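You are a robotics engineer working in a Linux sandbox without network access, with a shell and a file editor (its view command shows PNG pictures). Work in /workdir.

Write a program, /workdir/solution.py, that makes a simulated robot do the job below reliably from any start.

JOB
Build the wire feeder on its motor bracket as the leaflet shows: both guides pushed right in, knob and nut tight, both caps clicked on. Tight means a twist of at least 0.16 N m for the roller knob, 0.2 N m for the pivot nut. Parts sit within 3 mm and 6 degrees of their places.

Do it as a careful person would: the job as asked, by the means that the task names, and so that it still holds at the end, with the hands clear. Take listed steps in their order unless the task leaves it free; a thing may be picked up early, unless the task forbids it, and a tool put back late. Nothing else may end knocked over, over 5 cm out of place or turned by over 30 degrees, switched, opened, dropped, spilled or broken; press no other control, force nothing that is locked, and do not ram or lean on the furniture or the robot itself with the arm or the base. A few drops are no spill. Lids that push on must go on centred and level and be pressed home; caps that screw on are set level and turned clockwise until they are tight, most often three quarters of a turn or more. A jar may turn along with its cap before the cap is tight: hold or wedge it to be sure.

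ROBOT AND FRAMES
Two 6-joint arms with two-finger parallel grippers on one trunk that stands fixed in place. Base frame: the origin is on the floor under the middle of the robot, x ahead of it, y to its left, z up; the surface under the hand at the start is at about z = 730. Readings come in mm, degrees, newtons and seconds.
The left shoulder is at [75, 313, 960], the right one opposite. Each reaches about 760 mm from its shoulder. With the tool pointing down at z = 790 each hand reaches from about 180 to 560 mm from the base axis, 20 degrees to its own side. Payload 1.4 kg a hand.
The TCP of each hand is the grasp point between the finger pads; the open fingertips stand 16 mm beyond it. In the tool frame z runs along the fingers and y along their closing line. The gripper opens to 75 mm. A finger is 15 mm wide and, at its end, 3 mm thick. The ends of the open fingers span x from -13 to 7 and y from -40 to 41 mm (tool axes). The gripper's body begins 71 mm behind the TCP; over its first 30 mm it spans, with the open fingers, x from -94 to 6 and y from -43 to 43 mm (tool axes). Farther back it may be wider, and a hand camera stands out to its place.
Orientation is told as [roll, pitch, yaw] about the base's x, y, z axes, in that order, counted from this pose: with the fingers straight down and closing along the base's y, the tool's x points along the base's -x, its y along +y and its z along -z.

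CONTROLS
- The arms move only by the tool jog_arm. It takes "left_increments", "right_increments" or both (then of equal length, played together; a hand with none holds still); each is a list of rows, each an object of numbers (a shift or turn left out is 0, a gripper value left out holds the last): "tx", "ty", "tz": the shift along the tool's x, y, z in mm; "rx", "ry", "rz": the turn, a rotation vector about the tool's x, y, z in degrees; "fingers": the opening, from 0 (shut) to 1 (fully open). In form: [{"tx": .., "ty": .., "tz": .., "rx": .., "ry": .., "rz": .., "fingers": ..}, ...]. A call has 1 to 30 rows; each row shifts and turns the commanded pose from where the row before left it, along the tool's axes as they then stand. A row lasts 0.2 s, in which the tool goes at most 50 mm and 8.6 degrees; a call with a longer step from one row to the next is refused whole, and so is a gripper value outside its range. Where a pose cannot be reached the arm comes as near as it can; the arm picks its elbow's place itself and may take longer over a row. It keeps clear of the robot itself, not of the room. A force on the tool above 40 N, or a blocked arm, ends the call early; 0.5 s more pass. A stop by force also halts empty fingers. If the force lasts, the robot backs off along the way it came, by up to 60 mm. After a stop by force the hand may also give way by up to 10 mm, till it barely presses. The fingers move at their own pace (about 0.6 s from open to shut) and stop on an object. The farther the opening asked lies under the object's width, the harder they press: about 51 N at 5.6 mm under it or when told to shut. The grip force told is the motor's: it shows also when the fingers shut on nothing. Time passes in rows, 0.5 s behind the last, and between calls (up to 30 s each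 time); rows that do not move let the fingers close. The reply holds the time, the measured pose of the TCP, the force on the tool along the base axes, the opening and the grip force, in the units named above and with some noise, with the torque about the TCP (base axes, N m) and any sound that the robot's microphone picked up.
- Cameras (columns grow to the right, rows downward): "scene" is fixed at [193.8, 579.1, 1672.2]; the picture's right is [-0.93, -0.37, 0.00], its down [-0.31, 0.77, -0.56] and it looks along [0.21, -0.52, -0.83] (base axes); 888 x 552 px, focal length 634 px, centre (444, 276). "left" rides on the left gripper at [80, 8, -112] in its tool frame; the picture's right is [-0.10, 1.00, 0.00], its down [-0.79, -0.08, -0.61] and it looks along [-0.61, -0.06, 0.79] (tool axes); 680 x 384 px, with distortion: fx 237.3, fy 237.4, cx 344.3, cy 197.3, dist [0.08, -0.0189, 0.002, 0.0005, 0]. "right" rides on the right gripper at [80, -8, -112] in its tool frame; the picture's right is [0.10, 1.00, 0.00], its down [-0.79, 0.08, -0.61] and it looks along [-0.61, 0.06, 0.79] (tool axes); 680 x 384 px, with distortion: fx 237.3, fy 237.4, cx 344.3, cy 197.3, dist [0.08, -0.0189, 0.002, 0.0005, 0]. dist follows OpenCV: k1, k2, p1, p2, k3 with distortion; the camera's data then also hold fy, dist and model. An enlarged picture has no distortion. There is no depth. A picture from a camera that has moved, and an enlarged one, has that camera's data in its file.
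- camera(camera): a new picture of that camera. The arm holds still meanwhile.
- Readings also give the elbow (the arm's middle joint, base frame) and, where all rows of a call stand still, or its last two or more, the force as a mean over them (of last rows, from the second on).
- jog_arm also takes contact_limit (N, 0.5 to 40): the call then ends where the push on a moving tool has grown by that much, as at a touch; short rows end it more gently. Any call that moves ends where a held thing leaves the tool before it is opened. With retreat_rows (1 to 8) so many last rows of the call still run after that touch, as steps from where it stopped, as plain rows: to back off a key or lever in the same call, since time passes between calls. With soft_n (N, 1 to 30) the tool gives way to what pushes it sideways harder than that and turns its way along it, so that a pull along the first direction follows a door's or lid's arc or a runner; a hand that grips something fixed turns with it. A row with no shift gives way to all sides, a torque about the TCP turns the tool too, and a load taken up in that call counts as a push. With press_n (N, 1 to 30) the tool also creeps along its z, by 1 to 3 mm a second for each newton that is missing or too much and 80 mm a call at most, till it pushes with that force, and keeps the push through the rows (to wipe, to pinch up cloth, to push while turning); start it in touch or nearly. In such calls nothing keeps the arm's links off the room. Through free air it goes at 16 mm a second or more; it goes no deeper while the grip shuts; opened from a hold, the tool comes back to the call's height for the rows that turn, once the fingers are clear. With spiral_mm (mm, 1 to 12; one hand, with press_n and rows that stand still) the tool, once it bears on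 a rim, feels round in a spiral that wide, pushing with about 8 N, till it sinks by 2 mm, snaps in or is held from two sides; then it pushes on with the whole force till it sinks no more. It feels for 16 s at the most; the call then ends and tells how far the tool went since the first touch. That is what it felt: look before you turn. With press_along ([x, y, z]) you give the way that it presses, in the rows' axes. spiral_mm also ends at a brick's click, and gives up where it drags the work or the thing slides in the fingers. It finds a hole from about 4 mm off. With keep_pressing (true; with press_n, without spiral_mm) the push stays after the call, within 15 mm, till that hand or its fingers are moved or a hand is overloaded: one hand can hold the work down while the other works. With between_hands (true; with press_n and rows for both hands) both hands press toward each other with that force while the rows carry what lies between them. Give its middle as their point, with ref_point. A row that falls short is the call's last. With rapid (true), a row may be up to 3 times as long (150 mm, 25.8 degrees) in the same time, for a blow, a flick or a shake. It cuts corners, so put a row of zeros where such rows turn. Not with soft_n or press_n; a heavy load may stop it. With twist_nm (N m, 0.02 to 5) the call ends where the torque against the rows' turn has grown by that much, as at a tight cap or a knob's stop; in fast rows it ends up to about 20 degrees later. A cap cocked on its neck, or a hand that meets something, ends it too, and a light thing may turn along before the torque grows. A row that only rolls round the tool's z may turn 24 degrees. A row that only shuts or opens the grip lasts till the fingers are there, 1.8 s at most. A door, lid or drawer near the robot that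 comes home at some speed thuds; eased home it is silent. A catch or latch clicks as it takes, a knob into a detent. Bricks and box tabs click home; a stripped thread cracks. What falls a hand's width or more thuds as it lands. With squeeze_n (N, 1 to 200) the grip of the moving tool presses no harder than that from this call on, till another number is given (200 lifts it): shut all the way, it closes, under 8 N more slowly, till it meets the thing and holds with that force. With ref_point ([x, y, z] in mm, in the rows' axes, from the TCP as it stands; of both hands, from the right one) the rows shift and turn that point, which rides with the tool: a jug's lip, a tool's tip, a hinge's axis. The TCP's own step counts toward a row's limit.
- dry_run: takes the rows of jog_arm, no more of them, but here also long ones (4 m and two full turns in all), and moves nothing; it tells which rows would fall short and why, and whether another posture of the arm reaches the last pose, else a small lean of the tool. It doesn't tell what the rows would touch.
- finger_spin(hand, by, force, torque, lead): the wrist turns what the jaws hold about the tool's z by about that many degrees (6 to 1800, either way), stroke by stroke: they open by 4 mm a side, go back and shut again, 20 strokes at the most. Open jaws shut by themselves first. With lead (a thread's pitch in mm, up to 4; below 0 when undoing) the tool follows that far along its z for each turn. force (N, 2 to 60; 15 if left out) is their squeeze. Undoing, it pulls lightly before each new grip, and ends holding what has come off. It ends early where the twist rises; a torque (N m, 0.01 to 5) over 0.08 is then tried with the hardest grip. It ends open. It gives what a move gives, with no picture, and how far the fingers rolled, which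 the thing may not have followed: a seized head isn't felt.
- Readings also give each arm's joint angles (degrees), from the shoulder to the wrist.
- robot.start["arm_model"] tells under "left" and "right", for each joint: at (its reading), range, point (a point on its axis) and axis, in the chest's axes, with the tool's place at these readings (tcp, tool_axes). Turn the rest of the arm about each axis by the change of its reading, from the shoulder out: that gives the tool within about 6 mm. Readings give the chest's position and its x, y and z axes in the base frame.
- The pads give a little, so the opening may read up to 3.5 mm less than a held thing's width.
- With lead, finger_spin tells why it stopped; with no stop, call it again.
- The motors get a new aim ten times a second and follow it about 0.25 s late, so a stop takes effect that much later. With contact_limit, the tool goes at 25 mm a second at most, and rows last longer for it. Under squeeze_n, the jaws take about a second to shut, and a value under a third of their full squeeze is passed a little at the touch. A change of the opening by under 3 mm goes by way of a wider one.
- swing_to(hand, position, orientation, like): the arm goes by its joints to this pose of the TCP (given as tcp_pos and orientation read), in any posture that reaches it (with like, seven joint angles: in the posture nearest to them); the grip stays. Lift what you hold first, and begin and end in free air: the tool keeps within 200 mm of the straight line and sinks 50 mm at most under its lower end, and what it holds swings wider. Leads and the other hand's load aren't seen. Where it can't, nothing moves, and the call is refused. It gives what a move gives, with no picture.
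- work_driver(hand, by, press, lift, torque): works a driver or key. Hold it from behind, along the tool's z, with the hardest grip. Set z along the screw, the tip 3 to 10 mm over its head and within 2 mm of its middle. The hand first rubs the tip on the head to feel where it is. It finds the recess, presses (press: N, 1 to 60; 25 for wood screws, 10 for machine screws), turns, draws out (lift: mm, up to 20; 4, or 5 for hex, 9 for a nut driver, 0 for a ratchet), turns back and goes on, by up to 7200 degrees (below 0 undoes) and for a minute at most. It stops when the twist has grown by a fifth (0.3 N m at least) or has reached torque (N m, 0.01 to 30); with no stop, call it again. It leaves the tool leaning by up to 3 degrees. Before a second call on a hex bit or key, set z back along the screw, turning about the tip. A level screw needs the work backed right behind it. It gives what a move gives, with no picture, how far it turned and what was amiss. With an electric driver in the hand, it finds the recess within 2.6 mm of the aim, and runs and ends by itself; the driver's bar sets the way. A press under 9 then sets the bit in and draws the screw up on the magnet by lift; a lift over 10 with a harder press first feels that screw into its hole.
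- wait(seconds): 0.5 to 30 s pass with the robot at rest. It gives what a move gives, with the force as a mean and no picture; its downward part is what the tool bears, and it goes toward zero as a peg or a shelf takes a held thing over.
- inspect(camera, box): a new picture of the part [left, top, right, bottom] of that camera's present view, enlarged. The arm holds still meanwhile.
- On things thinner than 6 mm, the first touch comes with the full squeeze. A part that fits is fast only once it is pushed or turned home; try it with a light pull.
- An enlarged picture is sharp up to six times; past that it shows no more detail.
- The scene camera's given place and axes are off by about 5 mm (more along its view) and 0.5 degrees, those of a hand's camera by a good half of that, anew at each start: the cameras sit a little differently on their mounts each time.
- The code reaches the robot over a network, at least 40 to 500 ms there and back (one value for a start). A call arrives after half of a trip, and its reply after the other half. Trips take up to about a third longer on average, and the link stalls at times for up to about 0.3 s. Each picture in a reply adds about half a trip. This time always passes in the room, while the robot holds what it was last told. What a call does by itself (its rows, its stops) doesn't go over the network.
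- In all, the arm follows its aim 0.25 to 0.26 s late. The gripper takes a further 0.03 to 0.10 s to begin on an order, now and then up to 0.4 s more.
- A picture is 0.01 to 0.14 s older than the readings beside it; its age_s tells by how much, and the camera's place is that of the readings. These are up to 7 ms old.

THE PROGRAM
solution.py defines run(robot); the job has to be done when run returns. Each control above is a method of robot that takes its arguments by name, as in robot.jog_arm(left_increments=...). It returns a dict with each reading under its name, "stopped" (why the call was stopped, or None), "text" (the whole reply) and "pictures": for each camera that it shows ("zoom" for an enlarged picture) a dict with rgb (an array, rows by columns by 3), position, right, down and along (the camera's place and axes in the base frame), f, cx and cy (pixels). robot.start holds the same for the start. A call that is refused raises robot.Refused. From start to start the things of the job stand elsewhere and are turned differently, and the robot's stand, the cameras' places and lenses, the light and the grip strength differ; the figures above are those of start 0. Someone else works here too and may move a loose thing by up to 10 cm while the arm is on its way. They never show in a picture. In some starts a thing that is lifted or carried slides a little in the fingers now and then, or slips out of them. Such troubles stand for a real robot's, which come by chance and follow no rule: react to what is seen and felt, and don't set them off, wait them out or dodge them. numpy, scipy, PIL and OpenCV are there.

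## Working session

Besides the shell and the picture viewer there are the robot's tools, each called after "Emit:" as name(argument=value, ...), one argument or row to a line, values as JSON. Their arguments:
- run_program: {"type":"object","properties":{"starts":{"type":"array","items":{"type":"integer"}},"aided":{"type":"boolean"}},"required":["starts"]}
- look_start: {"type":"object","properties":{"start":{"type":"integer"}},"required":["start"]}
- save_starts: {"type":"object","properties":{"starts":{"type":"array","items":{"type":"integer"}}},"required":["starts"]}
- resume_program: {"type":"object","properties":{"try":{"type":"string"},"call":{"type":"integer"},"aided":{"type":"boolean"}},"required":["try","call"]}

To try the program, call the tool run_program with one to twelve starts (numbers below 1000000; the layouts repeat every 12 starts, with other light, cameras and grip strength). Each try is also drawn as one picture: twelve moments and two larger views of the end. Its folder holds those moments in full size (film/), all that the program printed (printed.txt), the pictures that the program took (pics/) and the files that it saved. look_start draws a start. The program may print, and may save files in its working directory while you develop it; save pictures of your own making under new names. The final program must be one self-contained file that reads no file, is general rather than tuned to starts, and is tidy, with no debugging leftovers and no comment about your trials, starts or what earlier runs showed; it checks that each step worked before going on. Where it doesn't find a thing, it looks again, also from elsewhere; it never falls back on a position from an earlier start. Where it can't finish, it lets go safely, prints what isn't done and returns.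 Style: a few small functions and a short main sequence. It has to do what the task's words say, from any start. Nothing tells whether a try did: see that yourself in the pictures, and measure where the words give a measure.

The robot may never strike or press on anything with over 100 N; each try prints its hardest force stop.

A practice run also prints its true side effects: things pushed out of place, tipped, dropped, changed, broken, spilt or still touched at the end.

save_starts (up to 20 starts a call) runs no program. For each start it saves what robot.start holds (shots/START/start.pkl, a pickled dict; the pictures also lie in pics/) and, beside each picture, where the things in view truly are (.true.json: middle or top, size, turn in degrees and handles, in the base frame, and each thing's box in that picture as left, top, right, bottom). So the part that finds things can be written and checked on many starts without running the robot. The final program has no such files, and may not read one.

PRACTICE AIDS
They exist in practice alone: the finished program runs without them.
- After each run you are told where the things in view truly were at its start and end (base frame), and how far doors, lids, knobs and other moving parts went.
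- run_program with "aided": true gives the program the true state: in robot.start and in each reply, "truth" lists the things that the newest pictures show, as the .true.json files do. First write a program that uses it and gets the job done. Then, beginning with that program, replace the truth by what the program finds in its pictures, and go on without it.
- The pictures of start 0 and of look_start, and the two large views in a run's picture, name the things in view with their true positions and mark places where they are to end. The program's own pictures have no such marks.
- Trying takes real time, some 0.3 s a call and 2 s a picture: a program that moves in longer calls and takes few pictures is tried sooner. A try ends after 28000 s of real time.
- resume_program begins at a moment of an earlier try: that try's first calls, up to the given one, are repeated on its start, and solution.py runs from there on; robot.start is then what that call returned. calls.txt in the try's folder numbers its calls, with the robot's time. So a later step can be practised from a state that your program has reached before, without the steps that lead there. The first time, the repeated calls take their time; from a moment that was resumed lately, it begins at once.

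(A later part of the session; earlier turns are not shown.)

View /workdir/dev/v/m.png

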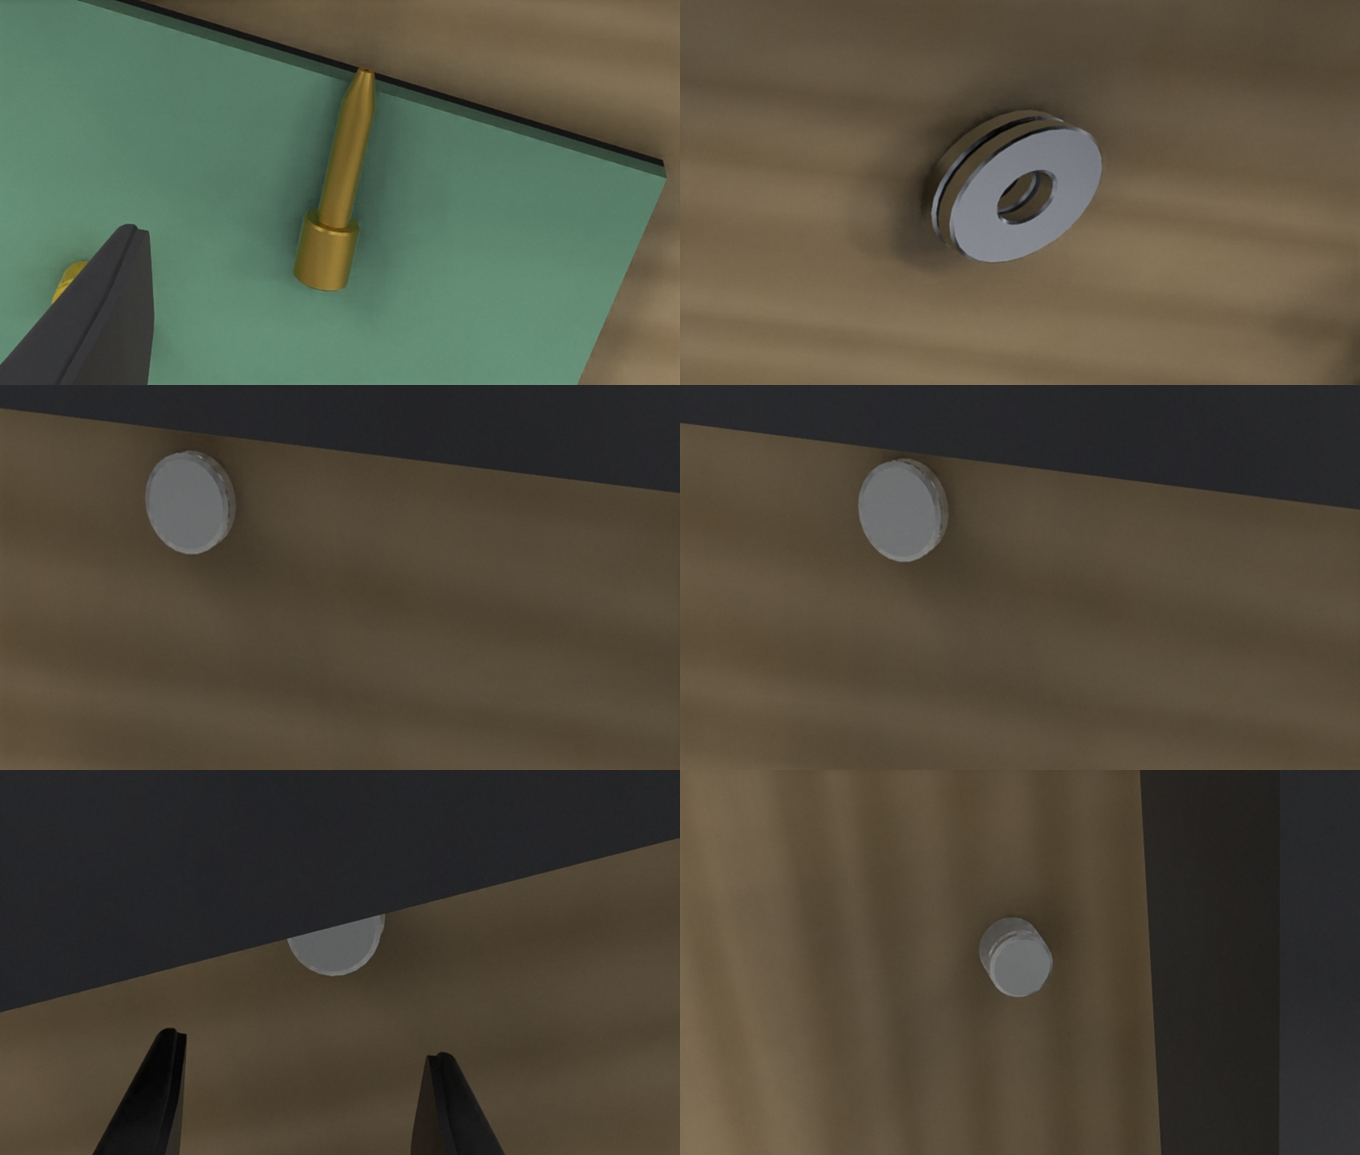

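```bash
cd /workdir/dev; wc -l src/*; cat build.py; cat src/00_base.py src/40_arm.py
```

```text
   82 src/00_base.py
  130 src/10_shapes.py
  172 src/20_things.py
  114 src/30_fit.py
   39 src/35_search.py
  122 src/37_colour.py
  242 src/40_arm.py
   36 src/45_ground.py
  180 src/50_bench.py
  173 src/55_look.py
  177 src/60_plan.py
  194 src/70_work.py
  103 src/80_screw.py
   64 src/90_main.py
 1828 total
import glob,sys
src='\n\n'.join(open(f).read().rstrip('\n')+'\n' for f in sorted(glob.glob('/workdir/dev/src/*.py')))
open('/workdir/dev/sol.py','w').write(src)
"""Builds the wire feeder on its motor bracket, in the leaflet's order.

The joint readings are only good to some millimetres and degrees, so all fine work is done relative to the
hand cameras: simple shape models of the bracket and of the parts are fitted to the edges in their pictures.
Poses are 4 x 4 matrices; units are mm, degrees, newtons and seconds.
"""
import functools
import itertools
from dataclasses import dataclass, field

import cv2
import numpy as np
from numpy.lib.stride_tricks import sliding_window_view
from numpy.linalg import inv, norm
from scipy import ndimage
from scipy.optimize import least_squares
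from scipy.spatial import ConvexHull, KDTree
from scipy.spatial.transform import Rotation

X, Y, Z = np.eye(3)
HERE = np.eye(4)
TABLE = 730.0


class Trouble(Exception):
    """A step did not work out; the message says how."""


# ---------------------------------------------------------------------------------------------- poses

def shift(*offset):
    pose = np.eye(4)
    pose[:3, 3] = np.ravel(offset)
    return pose


def turn(axis, angle=1.0):
    pose = np.eye(4)
    pose[:3, :3] = cv2.Rodrigues(np.radians(angle) * np.asarray(axis, float))[0]
    return pose


def from_step(step):
    return shift(step[:3]) @ turn(step[3:])


def to_step(pose):
    return np.r_[pose[:3, 3], Rotation.from_matrix(pose[:3, :3]).as_rotvec(degrees=True)]


def carry(pose, points):
    return np.asarray(points) @ pose[:3, :3].T + pose[:3, 3]


def placed(poses, points):
    """The points as each of many poses carries them."""
    return points @ np.swapaxes(poses[..., :3, :3], -1, -2) + poses[..., None, :3, 3]


def unit(vector):
    return vector / np.maximum(norm(vector, axis=-1, keepdims=True), 1e-12)


def angle_between(a, b):
    return np.degrees(np.arctan2(norm(np.cross(a, b)), np.dot(a, b)))


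def about(point, rotation):
    return shift(point) @ rotation @ shift(-point)


def aimed(pose, axis, direction):
    """The pose, turned on the spot by the least that makes its own `axis` point along `direction`."""
    now = pose[:3, :3] @ axis
    swing = turn(unit(np.cross(now, direction)), angle_between(now, direction))
    return about(pose[:3, 3], swing) @ pose


def spun(pose, across):
    """The pose, turned about its z so that its y comes nearest to the given direction."""
    x, y, _ = across @ pose[:3, :3]
    return pose @ turn(Z, np.degrees(np.arctan2(-x, y)))
# ---------------------------------------------------------------------------------------------- the arms

DOWN = np.diag([-1.0, 1, -1, 1])
WRIST_TO_TCP = np.array([44, 0, 166.3])
UPPER_ARM, FOREARM, FOREARM_BEND, WRIST_LINK = 264, np.hypot(245, 60), np.arctan2(60, 245), 74
PLATFORM_MIDDLE, PLATFORM_HALF_SIZE = np.array([0, 0, 823]), np.array([130, 600, 29])
PLATFORM_MARGIN, SHOULDER_MARGIN = 44, 50
HAND_CORNERS = np.array([(x, side * y, z) for side in (-1, 1)
                         for x, y, z in ((0, 46, 4), (88, 8, -127), (-90, 55, -68), (-54, 0, -205), (4, 54, -58))])
JOINT_RANGES = np.array([[-102, 102], [-62, 117], [22, 172], [-87, 87], [-87, 87], [-117, 117]])
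JOINT_MARGINS = np.array([2, 2, 16, 2, 2, 2])
JOINT_STIFFNESS = np.radians([80, 80, 80, 20, 10, 10])


def tool_pose(root, joints):
    """The tool's pose, for one set of joint angles or many, of the arm that stands at `root`."""
    heading, shoulder, elbow, wrist, lean, roll = np.radians(np.nan_to_num(joints)).reshape(-1, 6).T
    pitch = shoulder + elbow + wrist - np.pi
    reach = (20j + UPPER_ARM * np.exp(1j * shoulder) + FOREARM * np.exp(1j * (shoulder + elbow - FOREARM_BEND))
             - WRIST_LINK * np.exp(1j * pitch))
    poses = np.tile(HERE, (len(pitch), 1, 1))
    poses[:, :3, 3] = root + np.c_[reach.imag * np.cos(heading), reach.imag * np.sin(heading), reach.real]
    poses[:, :3, :3] = (Rotation.from_euler('ZYX', np.c_[heading, pitch, lean])
                        * Rotation.from_rotvec(np.outer(roll, Z))).as_matrix()
    return (poses @ DOWN @ shift(WRIST_TO_TCP)).reshape(*np.shape(joints)[:-1], 4, 4)


def joints_for(root, poses):
    """The joint angles for one tool pose or many; NaN where a pose is out of reach."""
    wrist = poses[..., :3, 3] - poses[..., :3, :3] @ WRIST_TO_TCP - root
    heading = np.arctan2(wrist[..., 1], wrist[..., 0])
    cos, sin = np.cos(heading)[..., None], np.sin(heading)[..., None]
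    axes = poses[..., :3, :3] * [-1, 1, -1]
    ahead, aside = cos * axes[..., 0, :] + sin * axes[..., 1, :], cos * axes[..., 1, :] - sin * axes[..., 0, :]
    pitch = np.arctan2(ahead[..., 2], axes[..., 2, 2])
    out = np.hypot(wrist[..., 0], wrist[..., 1]) - 20 + WRIST_LINK * np.sin(pitch)
    up = wrist[..., 2] + WRIST_LINK * np.cos(pitch)
    with np.errstate(invalid='ignore'):
        bend = np.arccos((out ** 2 + up ** 2 - UPPER_ARM ** 2 - FOREARM ** 2) / (2 * UPPER_ARM * FOREARM))
    shoulder = np.arctan2(out, up) - np.arctan2(FOREARM * np.sin(bend), UPPER_ARM + FOREARM * np.cos(bend))
    elbow = bend + FOREARM_BEND
    lean, roll = np.arcsin(np.clip(-aside[..., 2], -1, 1)), np.arctan2(aside[..., 0], aside[..., 1])
    return np.degrees(np.stack([heading, shoulder, elbow, pitch - shoulder - elbow + np.pi, lean, roll], -1))


def camera_pose(data):
    pose = shift(data['position'])
    pose[:3, :3] = Rotation.from_matrix(np.transpose([data['right'], data['down'], data['along']])).as_matrix()
    return pose


class Hand:
    """An arm with its gripper and camera. Its poses and joints are the readings, corrected by `offsets`."""

    def __init__(self, robot, name):
        self.robot, self.name, self.side = robot, name, 1 if name == 'left' else -1
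        self.root = self.told_root = np.array([60.0, 300 * self.side, 960])
        self.offsets = np.zeros(6)
        self.friction = np.array([0.22, 0.85, 0.35, 0.4, 0.35, 0.35])
        self.held = None            # the pose, in the tool's frame, of the part between the fingers
        self.source = None          # the tool's pose when it took that part up
        self.bulk = HAND_POINTS     # points all over the hand and that part
        self.barred = np.zeros((0, 6))  # the last postures that the arm would not take
        self.heard_snap = False
        self.lens = robot.start['pictures'][name]
        self.note(robot.start)
        self.ordered = self.motors
        self.mount = inv(self.pose) @ camera_pose(self.lens)

    def note(self, reply):
        told = {key: reply[f'{self.name}_{key}'] for key in ('tcp_pos', 'orientation', 'gripper_width')}
        axes = Rotation.from_euler('xyz', told['orientation'], degrees=True).as_rotvec(degrees=True)
        self.motors = joints_for(self.told_root, shift(told['tcp_pos']) @ turn(axes) @ DOWN)
        self.opening, self.reply = told['gripper_width'], reply
        self.heard_snap |= 'snap' in reply['text']

    @property
    def joints(self):
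        return self.motors + self.offsets

    @property
    def pose(self):
        return tool_pose(self.root, self.joints)

    def leeway(self, poses, margins=JOINT_MARGINS):
        """What these tool poses leave to spare, in degrees or mm: to the joints' ends and to the robot itself."""
        motors = joints_for(self.root, poses) - self.offsets
        corners = placed(tool_pose(self.told_root, motors), HAND_CORNERS)
        spares = [motors - JOINT_RANGES[:, 0] - margins, JOINT_RANGES[:, 1] - motors - np.minimum(margins, 2),
                  norm(np.maximum(np.abs(corners - PLATFORM_MIDDLE) - PLATFORM_HALF_SIZE, 0), axis=-1) - PLATFORM_MARGIN,
                  norm((corners - self.told_root)[..., :2], axis=-1) - SHOULDER_MARGIN,
                  norm(motors[..., None, :] - self.barred, axis=-1) - 5]
        return np.nan_to_num(np.concatenate(spares, -1).min(-1), nan=-90)

    def send(self, orders):
        """Leads the motors' aim through these joint angles, in as many rows as that takes."""
        aims = [self.ordered]
        for order in orders:
            step = to_step(inv(tool_pose(self.told_root, aims[-1])) @ tool_pose(self.told_root, order))
            aims += list(np.linspace(aims[-1], order, 2 + int(max(norm(step[:3]) / 46, norm(step[3:]) / 8.2)))[1:])
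        for first in range(0, len(aims) - 1, 30):
            batch = aims[first:first + 31]
            steps = [to_step(inv(a) @ b) for a, b in itertools.pairwise(tool_pose(self.told_root, aim) for aim in batch)]
            rows = [dict(zip(('tx', 'ty', 'tz', 'rx', 'ry', 'rz'), step.tolist())) for step in steps]
            self.ordered = batch[-1]
            self.jog(rows)

    def call(self, control, **arguments):
        try:
            return getattr(self.robot, control)(**arguments)
        except self.robot.Refused as refusal:
            self.ordered = self.motors
            raise Trouble(f'{control} was refused ({refusal})') from refusal

    def jog(self, rows, **options):
        self.note(self.call('jog_arm', **{f'{self.name}_increments': rows}, **options))
        if 'out of reach' in self.reply['text']:
            self.barred = np.vstack([self.barred[-3:], self.ordered])
        elif not self.reply['stopped']:
            return
        self.ordered = self.motors
        raise Trouble(self.reply['stopped'] or f'the {self.name} hand fell short')

    def drive(self, path, force=None):
        """Follows a path of joint angles, aiming ahead by what friction and the wanted force (or cycle of forces) take.

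        Moves through free air (with no force given) refine what is known of the friction and of the motors' aim.
        """
        ways = np.clip(np.diff([self.joints, *path], axis=0) * len(path) / 0.1, -1, 1)
        orders = path - self.offsets + ways * self.friction
        if force is not None:
            nudged = tool_pose(self.root, path[-1] + np.eye(6)) - tool_pose(self.root, path[-1])
            orders += np.resize(force, (len(path), 3)) @ np.degrees(nudged[:, :3, 3]).T / 1000 / JOINT_STIFFNESS
        self.send(np.clip(orders, *JOINT_RANGES.T))
        if force is None:
            short = path[-1] - self.joints
            if norm((tool_pose(self.root, path[-1]) - self.pose)[:3, 3]) > 20:
                log('short', short)
                self.relax()
                raise Trouble(f'something is in the way of the {self.name} hand')
            if norm(self.reply[f'{self.name}_force']) < 10:
                self.ordered = self.ordered - 0.45 * short
                self.friction = np.clip(self.friction + 0.1 * short.clip(-0.5, 0.5) * ways[-1], 0.1, 1.5)

    def follow(self, poses, force=None):
        poses = np.array(poses)
        within = self.leeway(poses, margins=0) > -1.5
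        if not within[-1]:
            raise Trouble(f'the {self.name} hand cannot reach that far')
        self.drive(joints_for(self.root, poses[within]), force)

    def move(self, pose, pace=25, force=None):
        """Goes straight to a pose, by `pace` mm a row."""
        start = self.pose
        step = to_step(inv(start) @ pose)
        shares = np.linspace(0, 1, 2 + int(max(norm(step[:3]) / pace, norm(step[3:]) / 6)))[1:]
        self.follow([start @ from_step(share * step) for share in shares], force)

    def home_in(self, pose):
        """Goes the last few mm to a pose, and again till the readings agree with it; eases off what it lands on."""
        above = np.inf
        for _ in range(3):
            self.move(pose, pace=5)
            log('at grip', to_step(inv(pose) @ self.pose))
            off = (self.pose - pose)[:3, 3]
            if norm(off * [0.7, 0.7, 1]) < 1.2:
                return
            if 4 < off[2] and 4 < above < np.inf:
                raise Trouble('the fingers have landed on something')
            above = min(above, off[2])
        if above > 1.2:
            self.move(shift(above * Z) @ self.pose)

    def raised(self, pose, height=TABLE):
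        """A pose above this one with the whole hand over `height`, leant and shifted as the arm's reach demands."""
        lowest = carry(pose, self.bulk)[:, 2].min()
        pose = shift(0, 0, max(0, height - lowest)) @ pose
        if self.leeway(pose) > 0:
            return pose
        inward = unit((self.root - pose[:3, 3]) * [1, 1, 0])
        amounts = sorted(itertools.product((0, 6, 12, 20, 40, 80), (0, 4, 8, 14, 22, 32, 45)), key=sum)
        options = np.array([shift(back * way) @ about(pose[:3, 3], turn(np.cross(Z, way), lean)) @ pose
                            for back, lean in amounts for way in (inward, X)])
        options[:, 2, 3] += np.maximum(max(height, lowest) - placed(options, self.bulk)[..., 2].min(-1), 0)
        return options[np.argmax(np.minimum(self.leeway(options), 0))]

    def travel(self, pose, height=TABLE + 125):
        """Goes to a pose by way of the given height: straight up, across by the joints, and straight down."""
        up, down = self.raised(self.pose, height), self.raised(pose, height)
        ends = joints_for(self.root, np.array([self.pose, up, down, pose]))
        across = np.linspace(ends[1], ends[2], 2 + int(norm(ends[2] - ends[1]) / 8))
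        across = [self.raised(tool_pose(self.root, joints), height - 5) for joints in across]
        rise, descent = ([low @ from_step(share * to_step(inv(low) @ high)) for share in (0.08, 0.3, 0.65)]
                         if norm(high - low) > 5 else [] for low, high in ((self.pose, up), (pose, down)))
        self.follow(rise + across + descent[::-1] + [pose])

    def lift(self, by):
        self.move(self.raised(shift(by * Z) @ self.pose), pace=12)

    def open_to(self, width):
        self.jog([{'fingers': float(np.clip(width / 75, 0, 1))}])

    def shut(self, squeeze=200):
        self.jog([{'fingers': 0}], squeeze_n=squeeze)

    def relax(self):
        """Takes the push off whatever the tool bears on."""
        self.send([self.motors])

    def let_go(self, room):
        self.relax()
        self.held, self.bulk = None, HAND_POINTS
        self.open_to(self.opening + room)

    def snap(self, points, margin):
        """A picture that shows these points and `margin` mm round them, as large as it can."""
        camera, lens = self.pose @ self.mount, self.lens
        seen = carry(inv(camera), points)
        seen = np.vstack([seen + margin * side for side in (X, -X, Y, -Y)])
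        rays = np.clip(seen / np.maximum(seen[:, 2:], 1), [-1.3, -0.8, 1], [1.3, 0.8, 1])
        matrix = np.array([[lens['f'], 0, lens['cx']], [0, lens['fy'], lens['cy']], [0, 0, 1]])
        pixels = cv2.projectPoints(rays, np.zeros(3), np.zeros(3), matrix, np.array(lens['dist']))[0][:, 0]
        whole = np.array(lens['rgb'].shape[1::-1])
        half = whole / 2 * np.clip(np.max(np.ptp(pixels, axis=0) / whole), 1 / 6, 1)
        middle = np.clip((pixels.min(0) + pixels.max(0)) / 2, half, whole - half)
        reply = self.call('inspect', camera=self.name, box=[*(middle - half).tolist(), *(middle + half).tolist()])
        return Picture(reply['pictures']['zoom'], camera, fingers_shape(self.opening).at(self.pose))


def finger_points(section, spacing, opening, stroke=0):
    """Points over both faces of both fingers between one cross-section and the next, as they open by `stroke`."""
    low, high = finger_sections(opening)[section:section + 2] + np.outer([0, 0.5, 0, 0.5], stroke * Y)
    rows = np.linspace(low, high, 1 + int(abs(high[0, 2] - low[0, 2]) / spacing))
    points = np.vstack([np.linspace(row[:2], row[2:], 2 + int(np.ptp(row[:, 0]) / spacing)).reshape(-1, 3) for row in rows])
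    return np.vstack([points, points * [1, -1, 1]])


BODY_POINTS = np.vstack([finger_points(1, 19, 20, 25), list(itertools.product((-94, -44, 6), (-45, 0, 45), (-71, -100))),
                         list(itertools.product((74, 102), (-22, 22), (-108, -134)))])
HAND_POINTS = np.vstack([BODY_POINTS, [(0, -40, 16), (0, 40, 16)]])
CAMERA_PLACE = np.array([80.0, 0, -112])
SIGHT_POINTS = np.linspace((10, 0, -2), (50, 0, -65), 9)
```

```bash
cd /workdir/dev; cat src/55_look.py src/37_colour.py
```

```text
# ---------------------------------------------------------------------------------------------- finding the parts

DOUBTFUL, SURE = 0.2, 0.45


def identify(bench, hand, suspects, place, floor):
    """Looks closely at a blob and notes the suspect that fits it best, unless that fitted better elsewhere."""
    cover, best = bench.assembly().at(bench.bracket), (None, None, DOUBTFUL)
    for large in (False, True):
        group = [part for part in suspects if (part.size > 70) == large]
        if group and best[2] < 0.55:
            picture = hand.snap([place], 95 if large else 38)
            colours = bench.colours(picture)
            fits = [(part, *recognise(part, picture, colours, cover, place, floor)) for part in group]
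            log('blob', place, [(part.name, round(float(sure), 2)) for part, _, sure in fits])
            best = max(best, *fits, key=lambda fit: fit[2])
    part, pose, sure = best
    if part and sure > part.sure:
        part.pose, part.sure = pose, sure


def search(bench, hand, area, crowding, on_bracket=False):
    """Maps an area and looks in it, on the table and if asked on the bracket, for the parts that are not surely known."""
    picture = hand.snap(area, 0)
    colours, eye = bench.colours(picture), picture.camera[:3, 3]
    bench.ground.learn(picture, colours)
    for colour, place in blobs(picture, colours, crowding):
        above = place + (eye - place) * 62 / (eye - place)[2]
        on_base, on_top = np.abs(carry(inv(bench.bracket), [place, above])[:, :2]).max(1) < [95, 66]
        on_table = bench.ground.under(place, bench.ground.unseen) < 22 and not on_top
        place = above if on_top else place
        suspects = [part for part in bench.loose() if part.colour == colour]
        known = joined(part.shape.plain().at(part.pose) for part in bench.loose()
                       if part.sure > SURE and colour in (GREY, part.colour))
        unknown = known.distance(place, 20) > 12 and any(part.sure < SURE for part in suspects)
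        if unknown and (on_table or on_bracket and (on_base or on_top)):
            for floor in (66, 80, 94) if on_top else [5]:
                identify(bench, hand, suspects, place, TABLE + floor)


def survey(bench, wanted=None, crowding=0.6):
    """Searches the whole table, or till the wanted part is found."""
    for hand in bench.hands[::-1]:
        bench.make_way_for(hand)
        hand.open_to(75)
        for ahead, lean, near, far in ((230, 0, 150, 350), (380, 5, 320, 520), (490, 18, 480, 690)):
            hand.travel(hand.raised(shift(ahead, 240 * hand.side, 945) @ turn(Y, -lean) @ DOWN, TABLE))
            for span in ((-50, 270), (230, 550)):
                search(bench, hand, [(x, y * hand.side, TABLE + 10) for x in (near, far) for y in span], crowding)
                if wanted and wanted.sure > SURE:
                    return


def viewpoints(bench, place, distance):
    """Hands and tool poses from which a place can be seen: the nearer hand first, and each from several sides."""
    for hand in sorted(bench.hands, key=lambda hand: norm(place - hand.root)):
        heading = np.degrees(np.arctan2(*(place - hand.root)[1::-1]))
        for roll in (0, 75, -75):
            poses = np.array([shift(place) @ turn(Z, heading) @ turn(Y, -lean) @ turn(Z, roll) @ DOWN
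                              @ shift(0.45 * distance - 30, 0, -distance) for lean in (0, 15, -15, 30, 40)])
            for pose in poses[hand.leeway(poses) > 1][:1]:
                yield hand, hand.raised(pose, TABLE + 125)


def look_round(bench, part, place, on_bracket):
    """Looks for a part round a place, from several sides; tells whether it was surely found."""
    for hand, pose in itertools.islice(viewpoints(bench, place, 140 if on_bracket else 200), 4):
        bench.make_way_for(hand)
        hand.travel(pose)
        hand.open_to(75)
        if on_bracket:
            see_bracket(bench, hand)
        search(bench, hand, place + 130 * spokes(8), 0.7, on_bracket)
        if part.sure > SURE:
            return True
    return False


def find_again(bench, part):
    """Looks for a part round where it was last, then on the bracket, and then all over the table."""
    found = part.pose is not None and look_round(bench, part, carry(part.pose, part.middle) * [1, 1, 0] + TABLE * Z, False)
    if not (found or look_round(bench, part, carry(bench.bracket, 35 * Z), True)):
        survey(bench, part, crowding=1.1)
    if not part.sure:
        raise Trouble(f'the {part.name} is not to be found')


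def see_loose(bench, hand, part):
    """Measures a loose part anew from close by, with the ground round it or the bracket that it lies on."""
    floor = carry(part.pose, part.corners)[:, 2].min()
    if floor > TABLE + 50:
        see_bracket(bench, hand, part.shape.at(part.pose))
    else:
        floor = TABLE + 5
    picture = hand.snap(carry(part.pose, part.corners), 20)
    colours = bench.colours(picture, bench.lying(but=part))
    bench.ground.learn(picture, colours)
    pose, sure = recognise(part, picture, colours, bench.obstacles(but=part), carry(part.pose, part.mark), floor, [part.pose])
    log('loose', part.name, pose[:3, 3], pose[:3, 2], 'moved', pose[:3, 3] - part.pose[:3, 3], sure)
    if sure < max(DOUBTFUL, part.sure / 2):
        part.sure = 0
        raise Trouble(f'the {part.name} is not where it was')
    part.pose, part.sure = pose, sure


def see_held(hand, part, cover=Shape(), on_post=False):
    """Measures how the part sits between the fingers: near where it is thought to be, and else further off.

    Fingers that stand wider than they should may hold it askew, so then only a good fit counts.
    """
    if hand.opening < part.width - 5:
        raise Trouble(f'the {part.name} has slipped out')
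    frame = hand.pose @ spun(hand.held, Y)
    spin = inv(frame) @ hand.pose @ hand.held
    near = (0, -6, 6) if on_post else (0, -6, 6, -12, 12, -18, 18)
    least = 0.4 if on_post else 0.48 if hand.opening > part.width - 0.5 else 0.27
    pose, quality, evidence = frame, 0.0, 0.0
    for slack, tilts, spins in ((4, near, [0]), (10, range(-60, 61, 6), range(-24, 25, 3))):
        picture = hand.snap(carry(frame @ spin, part.corners), slack + 2)
        guesses = [hand.pose @ about(11 * Z, turn(Y, tilt)) @ inv(hand.pose) @ frame @ turn(Z, angle)
                   for tilt in tilts for angle in ([0] if part.round else spins)]
        fit = best_fit(part.shape.at(spin), guesses, picture, slack, (4, 1, 4, 1.5, 5, 0.001 if part.round else 5), cover)
        log('held', part.name, (inv(hand.pose) @ fit[0])[:3, 3], to_step(inv(frame) @ fit[0]), *fit[1:])
        if fit[1] > least and fit[2] > 1.3 * evidence:
            pose, quality, evidence = fit
        if on_post or quality > 0.5:
            break
    if not (quality or on_post):
        raise Trouble(f'the {part.name} is not to be seen between the fingers')
    hand.held = inv(hand.pose) @ pose @ spin
    hand.bulk = np.vstack([HAND_POINTS, carry(hand.held, part.corners)])


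def see_on_post(bench, hand, part, heights):
    """How high over its seat the part sits on its post, looked for near these heights; None if it is not seen there.

    A part that has come to lie askew there counts as a loose one again.
    """
    see_bracket(bench, hand, part.shape.at(bench.bracket @ part.seat @ shift(heights[0] * Z)))
    seat = bench.bracket @ part.seat
    swings = [0] if part.round else sorted(range(-24, 25, 3), key=abs)
    guesses = np.array([seat @ shift(height * Z) @ turn(Z, angle) @ turn(Y, droop)
                        for height in heights for angle in swings for droop in (0, -6, 6)[:len(swings)]])
    picture = hand.snap(np.vstack(placed(guesses, part.corners)), 6)
    doubt = (0.7, 0.7, 3, 2, 2, 0.001 if part.round else 4)
    pose, quality, _ = best_fit(part.shape, guesses, picture, 2, doubt, bench.assembly().at(bench.bracket))
    off = to_step(inv(seat) @ pose)
    log('seated', part.name, off, quality)
    if quality < (0.56 if part.clicks else 0.42):
        return None
    if norm(off[:2]) < 3 and norm(off[3:5]) < 4 + off[2] and abs(off[5]) < part.play:
        return off[2]
    if quality > 0.62 or not part.round:
        part.pose, part.sure = pose, quality
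    return None


def height_on_post(bench, part):
    """The same for a part that was let go or lost near its seat, looked for from several sides if need be."""
    seat = bench.bracket @ part.seat
    heights, views = np.arange(0, part.travel, 2.5), viewpoints(bench, carry(seat, part.middle), 80)
    for hand, pose in [(bench.busy, None), *itertools.islice(views, 3)]:
        if part.sure or part.pose is None or norm((part.pose - seat)[:3, 3]) > part.travel + 25:
            break
        if pose is not None:
            bench.make_way_for(hand)
            hand.travel(pose)
        if pose is not None or not part.round:
            hand.open_to(60)
        near = pose is not None or norm((hand.pose - seat)[:3, 3]) < 100
        if near and (height := see_on_post(bench, hand, part, heights)) is not None:
            return height
    return None
# ---------------------------------------------------------------------------------------------- knowing the parts

def colour_map(picture, cover=Shape(), plates=Shape()):
    """The colour of each pixel: HIDDEN behind the cover, and DARK where the bracket's plates lie bare.

    The camera's cast is taken from the wood and the boards.
    """
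    logs = np.log(cv2.GaussianBlur(picture.rgb, (0, 0), 1.0) + 6)
    tints = logs[..., ::2] - logs[..., 1:2]
    casts = np.vstack([tints[::4, ::4].reshape(-1, 2) - usual for usual in ((0.11, -0.26), (-0.35, -0.155))])
    casts = casts[np.abs(casts).max(1) < 0.13]
    red, blue = np.moveaxis(tints - (np.median(casts, 0) if len(casts) > 1000 else 0), 2, 0)
    light, on_plates = np.exp(logs[..., 1]), picture.silhouette(plates, 3)
    rules = {HIDDEN: picture.silhouette(cover, 1.5) | picture.silhouette(picture.cover, 3),
             BLUE: (blue > 0.28) & (blue - red > 0.68), RED: red > 0.4 + 0.3 * np.maximum(-0.55 - blue, 0),
             YELLOW: blue < -0.5, DARK: on_plates & (light < np.median(np.r_[light[on_plates], 0]) + 45),
             GREEN: red + 0.5 * blue < -0.24, GREY: blue - 0.4 * red > -0.12}
    return np.select(list(rules.values()), list(rules), WOOD).astype(np.uint8)


def blobs(picture, colours, crowding):
    """Colour and place of the patches that may be parts; `crowding` limits that colour round them."""
    scale = picture.scale_on_table()
    for colour in (BLUE, RED, YELLOW, GREY):
        mask = (colours == colour).astype(np.float32)
        if colour == GREY:
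            mask = (cv2.GaussianBlur(mask, (0, 0), 3 * scale) > 0.6) & (cv2.blur(mask, (int(70 * scale),) * 2) < crowding)
        mask = cv2.morphologyEx(mask.astype(np.uint8), cv2.MORPH_CLOSE, np.ones((int(8 * scale),) * 2))
        _, _, stats, middles = cv2.connectedComponentsWithStats(mask)
        for count, middle in zip(stats[1:, cv2.CC_STAT_AREA], middles[1:]):
            place = picture.on_level(middle, TABLE + 14)
            area = count * (carry(inv(picture.camera), place)[2] / picture.focal) ** 2
            if (6 if colour == RED else 25) < area < 4000 and 140 < place[0] < 740 and abs(place[1]) < 600:
                yield colour, place


def resting_turns(part):
    """The ways in which the part can lie on a flat table, but for its turn about the vertical; upright first."""
    hull = ConvexHull(part.corners)
    heights = -(hull.equations[:, :3] @ part.middle + hull.equations[:, 3])
    downs = []
    for height, down in sorted(zip(heights, hull.equations[:, :3]), key=lambda face: face[1][2]):
        steady = np.max(hull.equations @ [*(part.middle + height * down), 1]) < 1e-3 and height < 17
        down = np.array([np.hypot(*down[:2]), 0, down[2]]) if part.round else down
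        needless = part.height and down[2] > 0.1
        if steady and not needless and all(angle_between(down, other) > 20 for other in downs):
            downs.append(down)
    return [aimed(HERE, down + 1e-6 * X, -Z) for down in downs]


def laid(part, rotation, place):
    """The part's pose with this rotation, centred over `place` and with its lowest point level with that."""
    corners = carry(rotation, part.corners)
    return shift(place - corners.min(0) - np.ptp(corners, axis=0) * [0.5, 0.5, 0]) @ rotation


def guesses_at(part, eye, place, floor):
    """The poses in which the part may lie or lean on the floor, if the eye sees its mark in line with the place."""
    leaning = [turn(Y, tilt) for tilt in (22, 45, 158)[:2 if part.height else 3]] if part.size < 40 else []
    for rest in resting_turns(part) + leaning:
        count = 1 + int((12 + 0.35 * part.size) * (np.hypot(*rest[:2, 2]) if part.round else 1))
        for heading in np.arange(count) * 360 / count:
            pose = laid(part, turn(Z, heading) @ rest, floor * Z)
            mark = carry(pose, part.mark)
            yield shift(eye + (place - eye) * (mark[2] - eye[2]) / (place[2] - eye[2]) - mark) @ pose


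def likeness(part, pose, picture, colours):
    """How much more of the part's colour there is inside its outline than just outside (0 to 1)."""
    inside, wider = (picture.silhouette(part.shape.at(pose), margin) & (colours != HIDDEN) for margin in (0, 4))
    own = np.isin(colours, (part.colour, GREY if part.colour == RED else part.colour))
    contrast = own[inside].sum() / (inside.sum() + 50) - own[wider & ~inside].sum() / (wider.sum() - inside.sum() + 1)
    return np.clip(min(contrast / 0.6, 20 * np.sum(colours[inside] == part.colour) / (inside.sum() + 1)), 0, 1)


def looseness(part):
    """How far off a guess at a loose part may be."""
    return np.array([6, 6, 6, 8, 8, 0.001 if part.round else 5])


def settle(part, pose, picture, slack, cover):
    """Fits a loose part from the pose and from a few that lean and turn a little otherwise; a squat one also upside down."""
    doubt = looseness(part)
    turns = np.vstack([0 * Z, spokes(8), 1.8 * spokes(8)]) + np.outer([0, -0.8, 0.8], Z)[:, None]
    turns = sorted(np.unique((turns * doubt[3:]).reshape(-1, 3).round(), axis=0), key=norm)
    groups = [[pose @ about(part.middle, turn(X, over) @ turn(axis)) for axis in turns]
              for over in ((0, 180) if part.clicks or part.torque else [0])]
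    return max((best_fit(part.shape, group, picture, slack, doubt, cover, 0.4 + part.size / 200, 4) for group in groups),
               key=lambda fit: fit[2])


def lookalikes(part, pose):
    """Groups of poses with much the same outline as this one: a small part leaning any way, or a long one rolled."""
    angles = np.arange(15, 180, 15)[:6 if part.height else None]
    if not part.round:
        return [[pose @ about(part.middle, turn(X, 1.7 * angle))] for angle in angles]
    return [[shift(carry(pose, part.middle)) @ turn(axis, angle) @ shift(-part.middle) for axis in spokes(24)]
            for angle in angles if part.size < 40]


def recognise(part, picture, colours, cover, place, floor, hints=()):
    """The pose in which the part fits best at a blob or near a hint, and how sure that is (0 to 1)."""
    def rated(pose, quality, evidence):
        to_camera = inv(picture.camera)
        afloat = max(0, abs(carry(pose, part.corners)[:, 2].min() - floor) - 10)
        share = visible_edges(part.shape, to_camera @ pose, picture, (cover + picture.cover).at(to_camera))[3]
        likely = likeness(part, pose, picture, colours) * np.exp(-(afloat / 12) ** 2)
        return pose, likely * quality * min(1, share + 0.3, evidence / 20), likely * evidence

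    def best_of(fits):
        return max(itertools.starmap(rated, fits), key=lambda fit: fit[2])[:2]

    guesses, doubt = list(guesses_at(part, picture.camera[:3, 3], place, floor)), looseness(part)
    fits = [best_fit(part.shape, guesses, picture, 12 + part.size / 6, doubt, cover, 0.5 + part.size / 100, 5)]
    if fits[0][1] > 0.15:
        fits.append(settle(part, fits[0][0], picture, 5, cover))
    fits += [settle(part, hint, picture, 12, cover) for hint in hints]
    pose, sure = best_of(fits)
    if 0.12 < sure < 0.6:
        others = [best_fit(part.shape, group, picture, 5, doubt, cover, tries=1) for group in lookalikes(part, pose)]
        pose, sure = best_of(fits + others)
    return pose, sure
```

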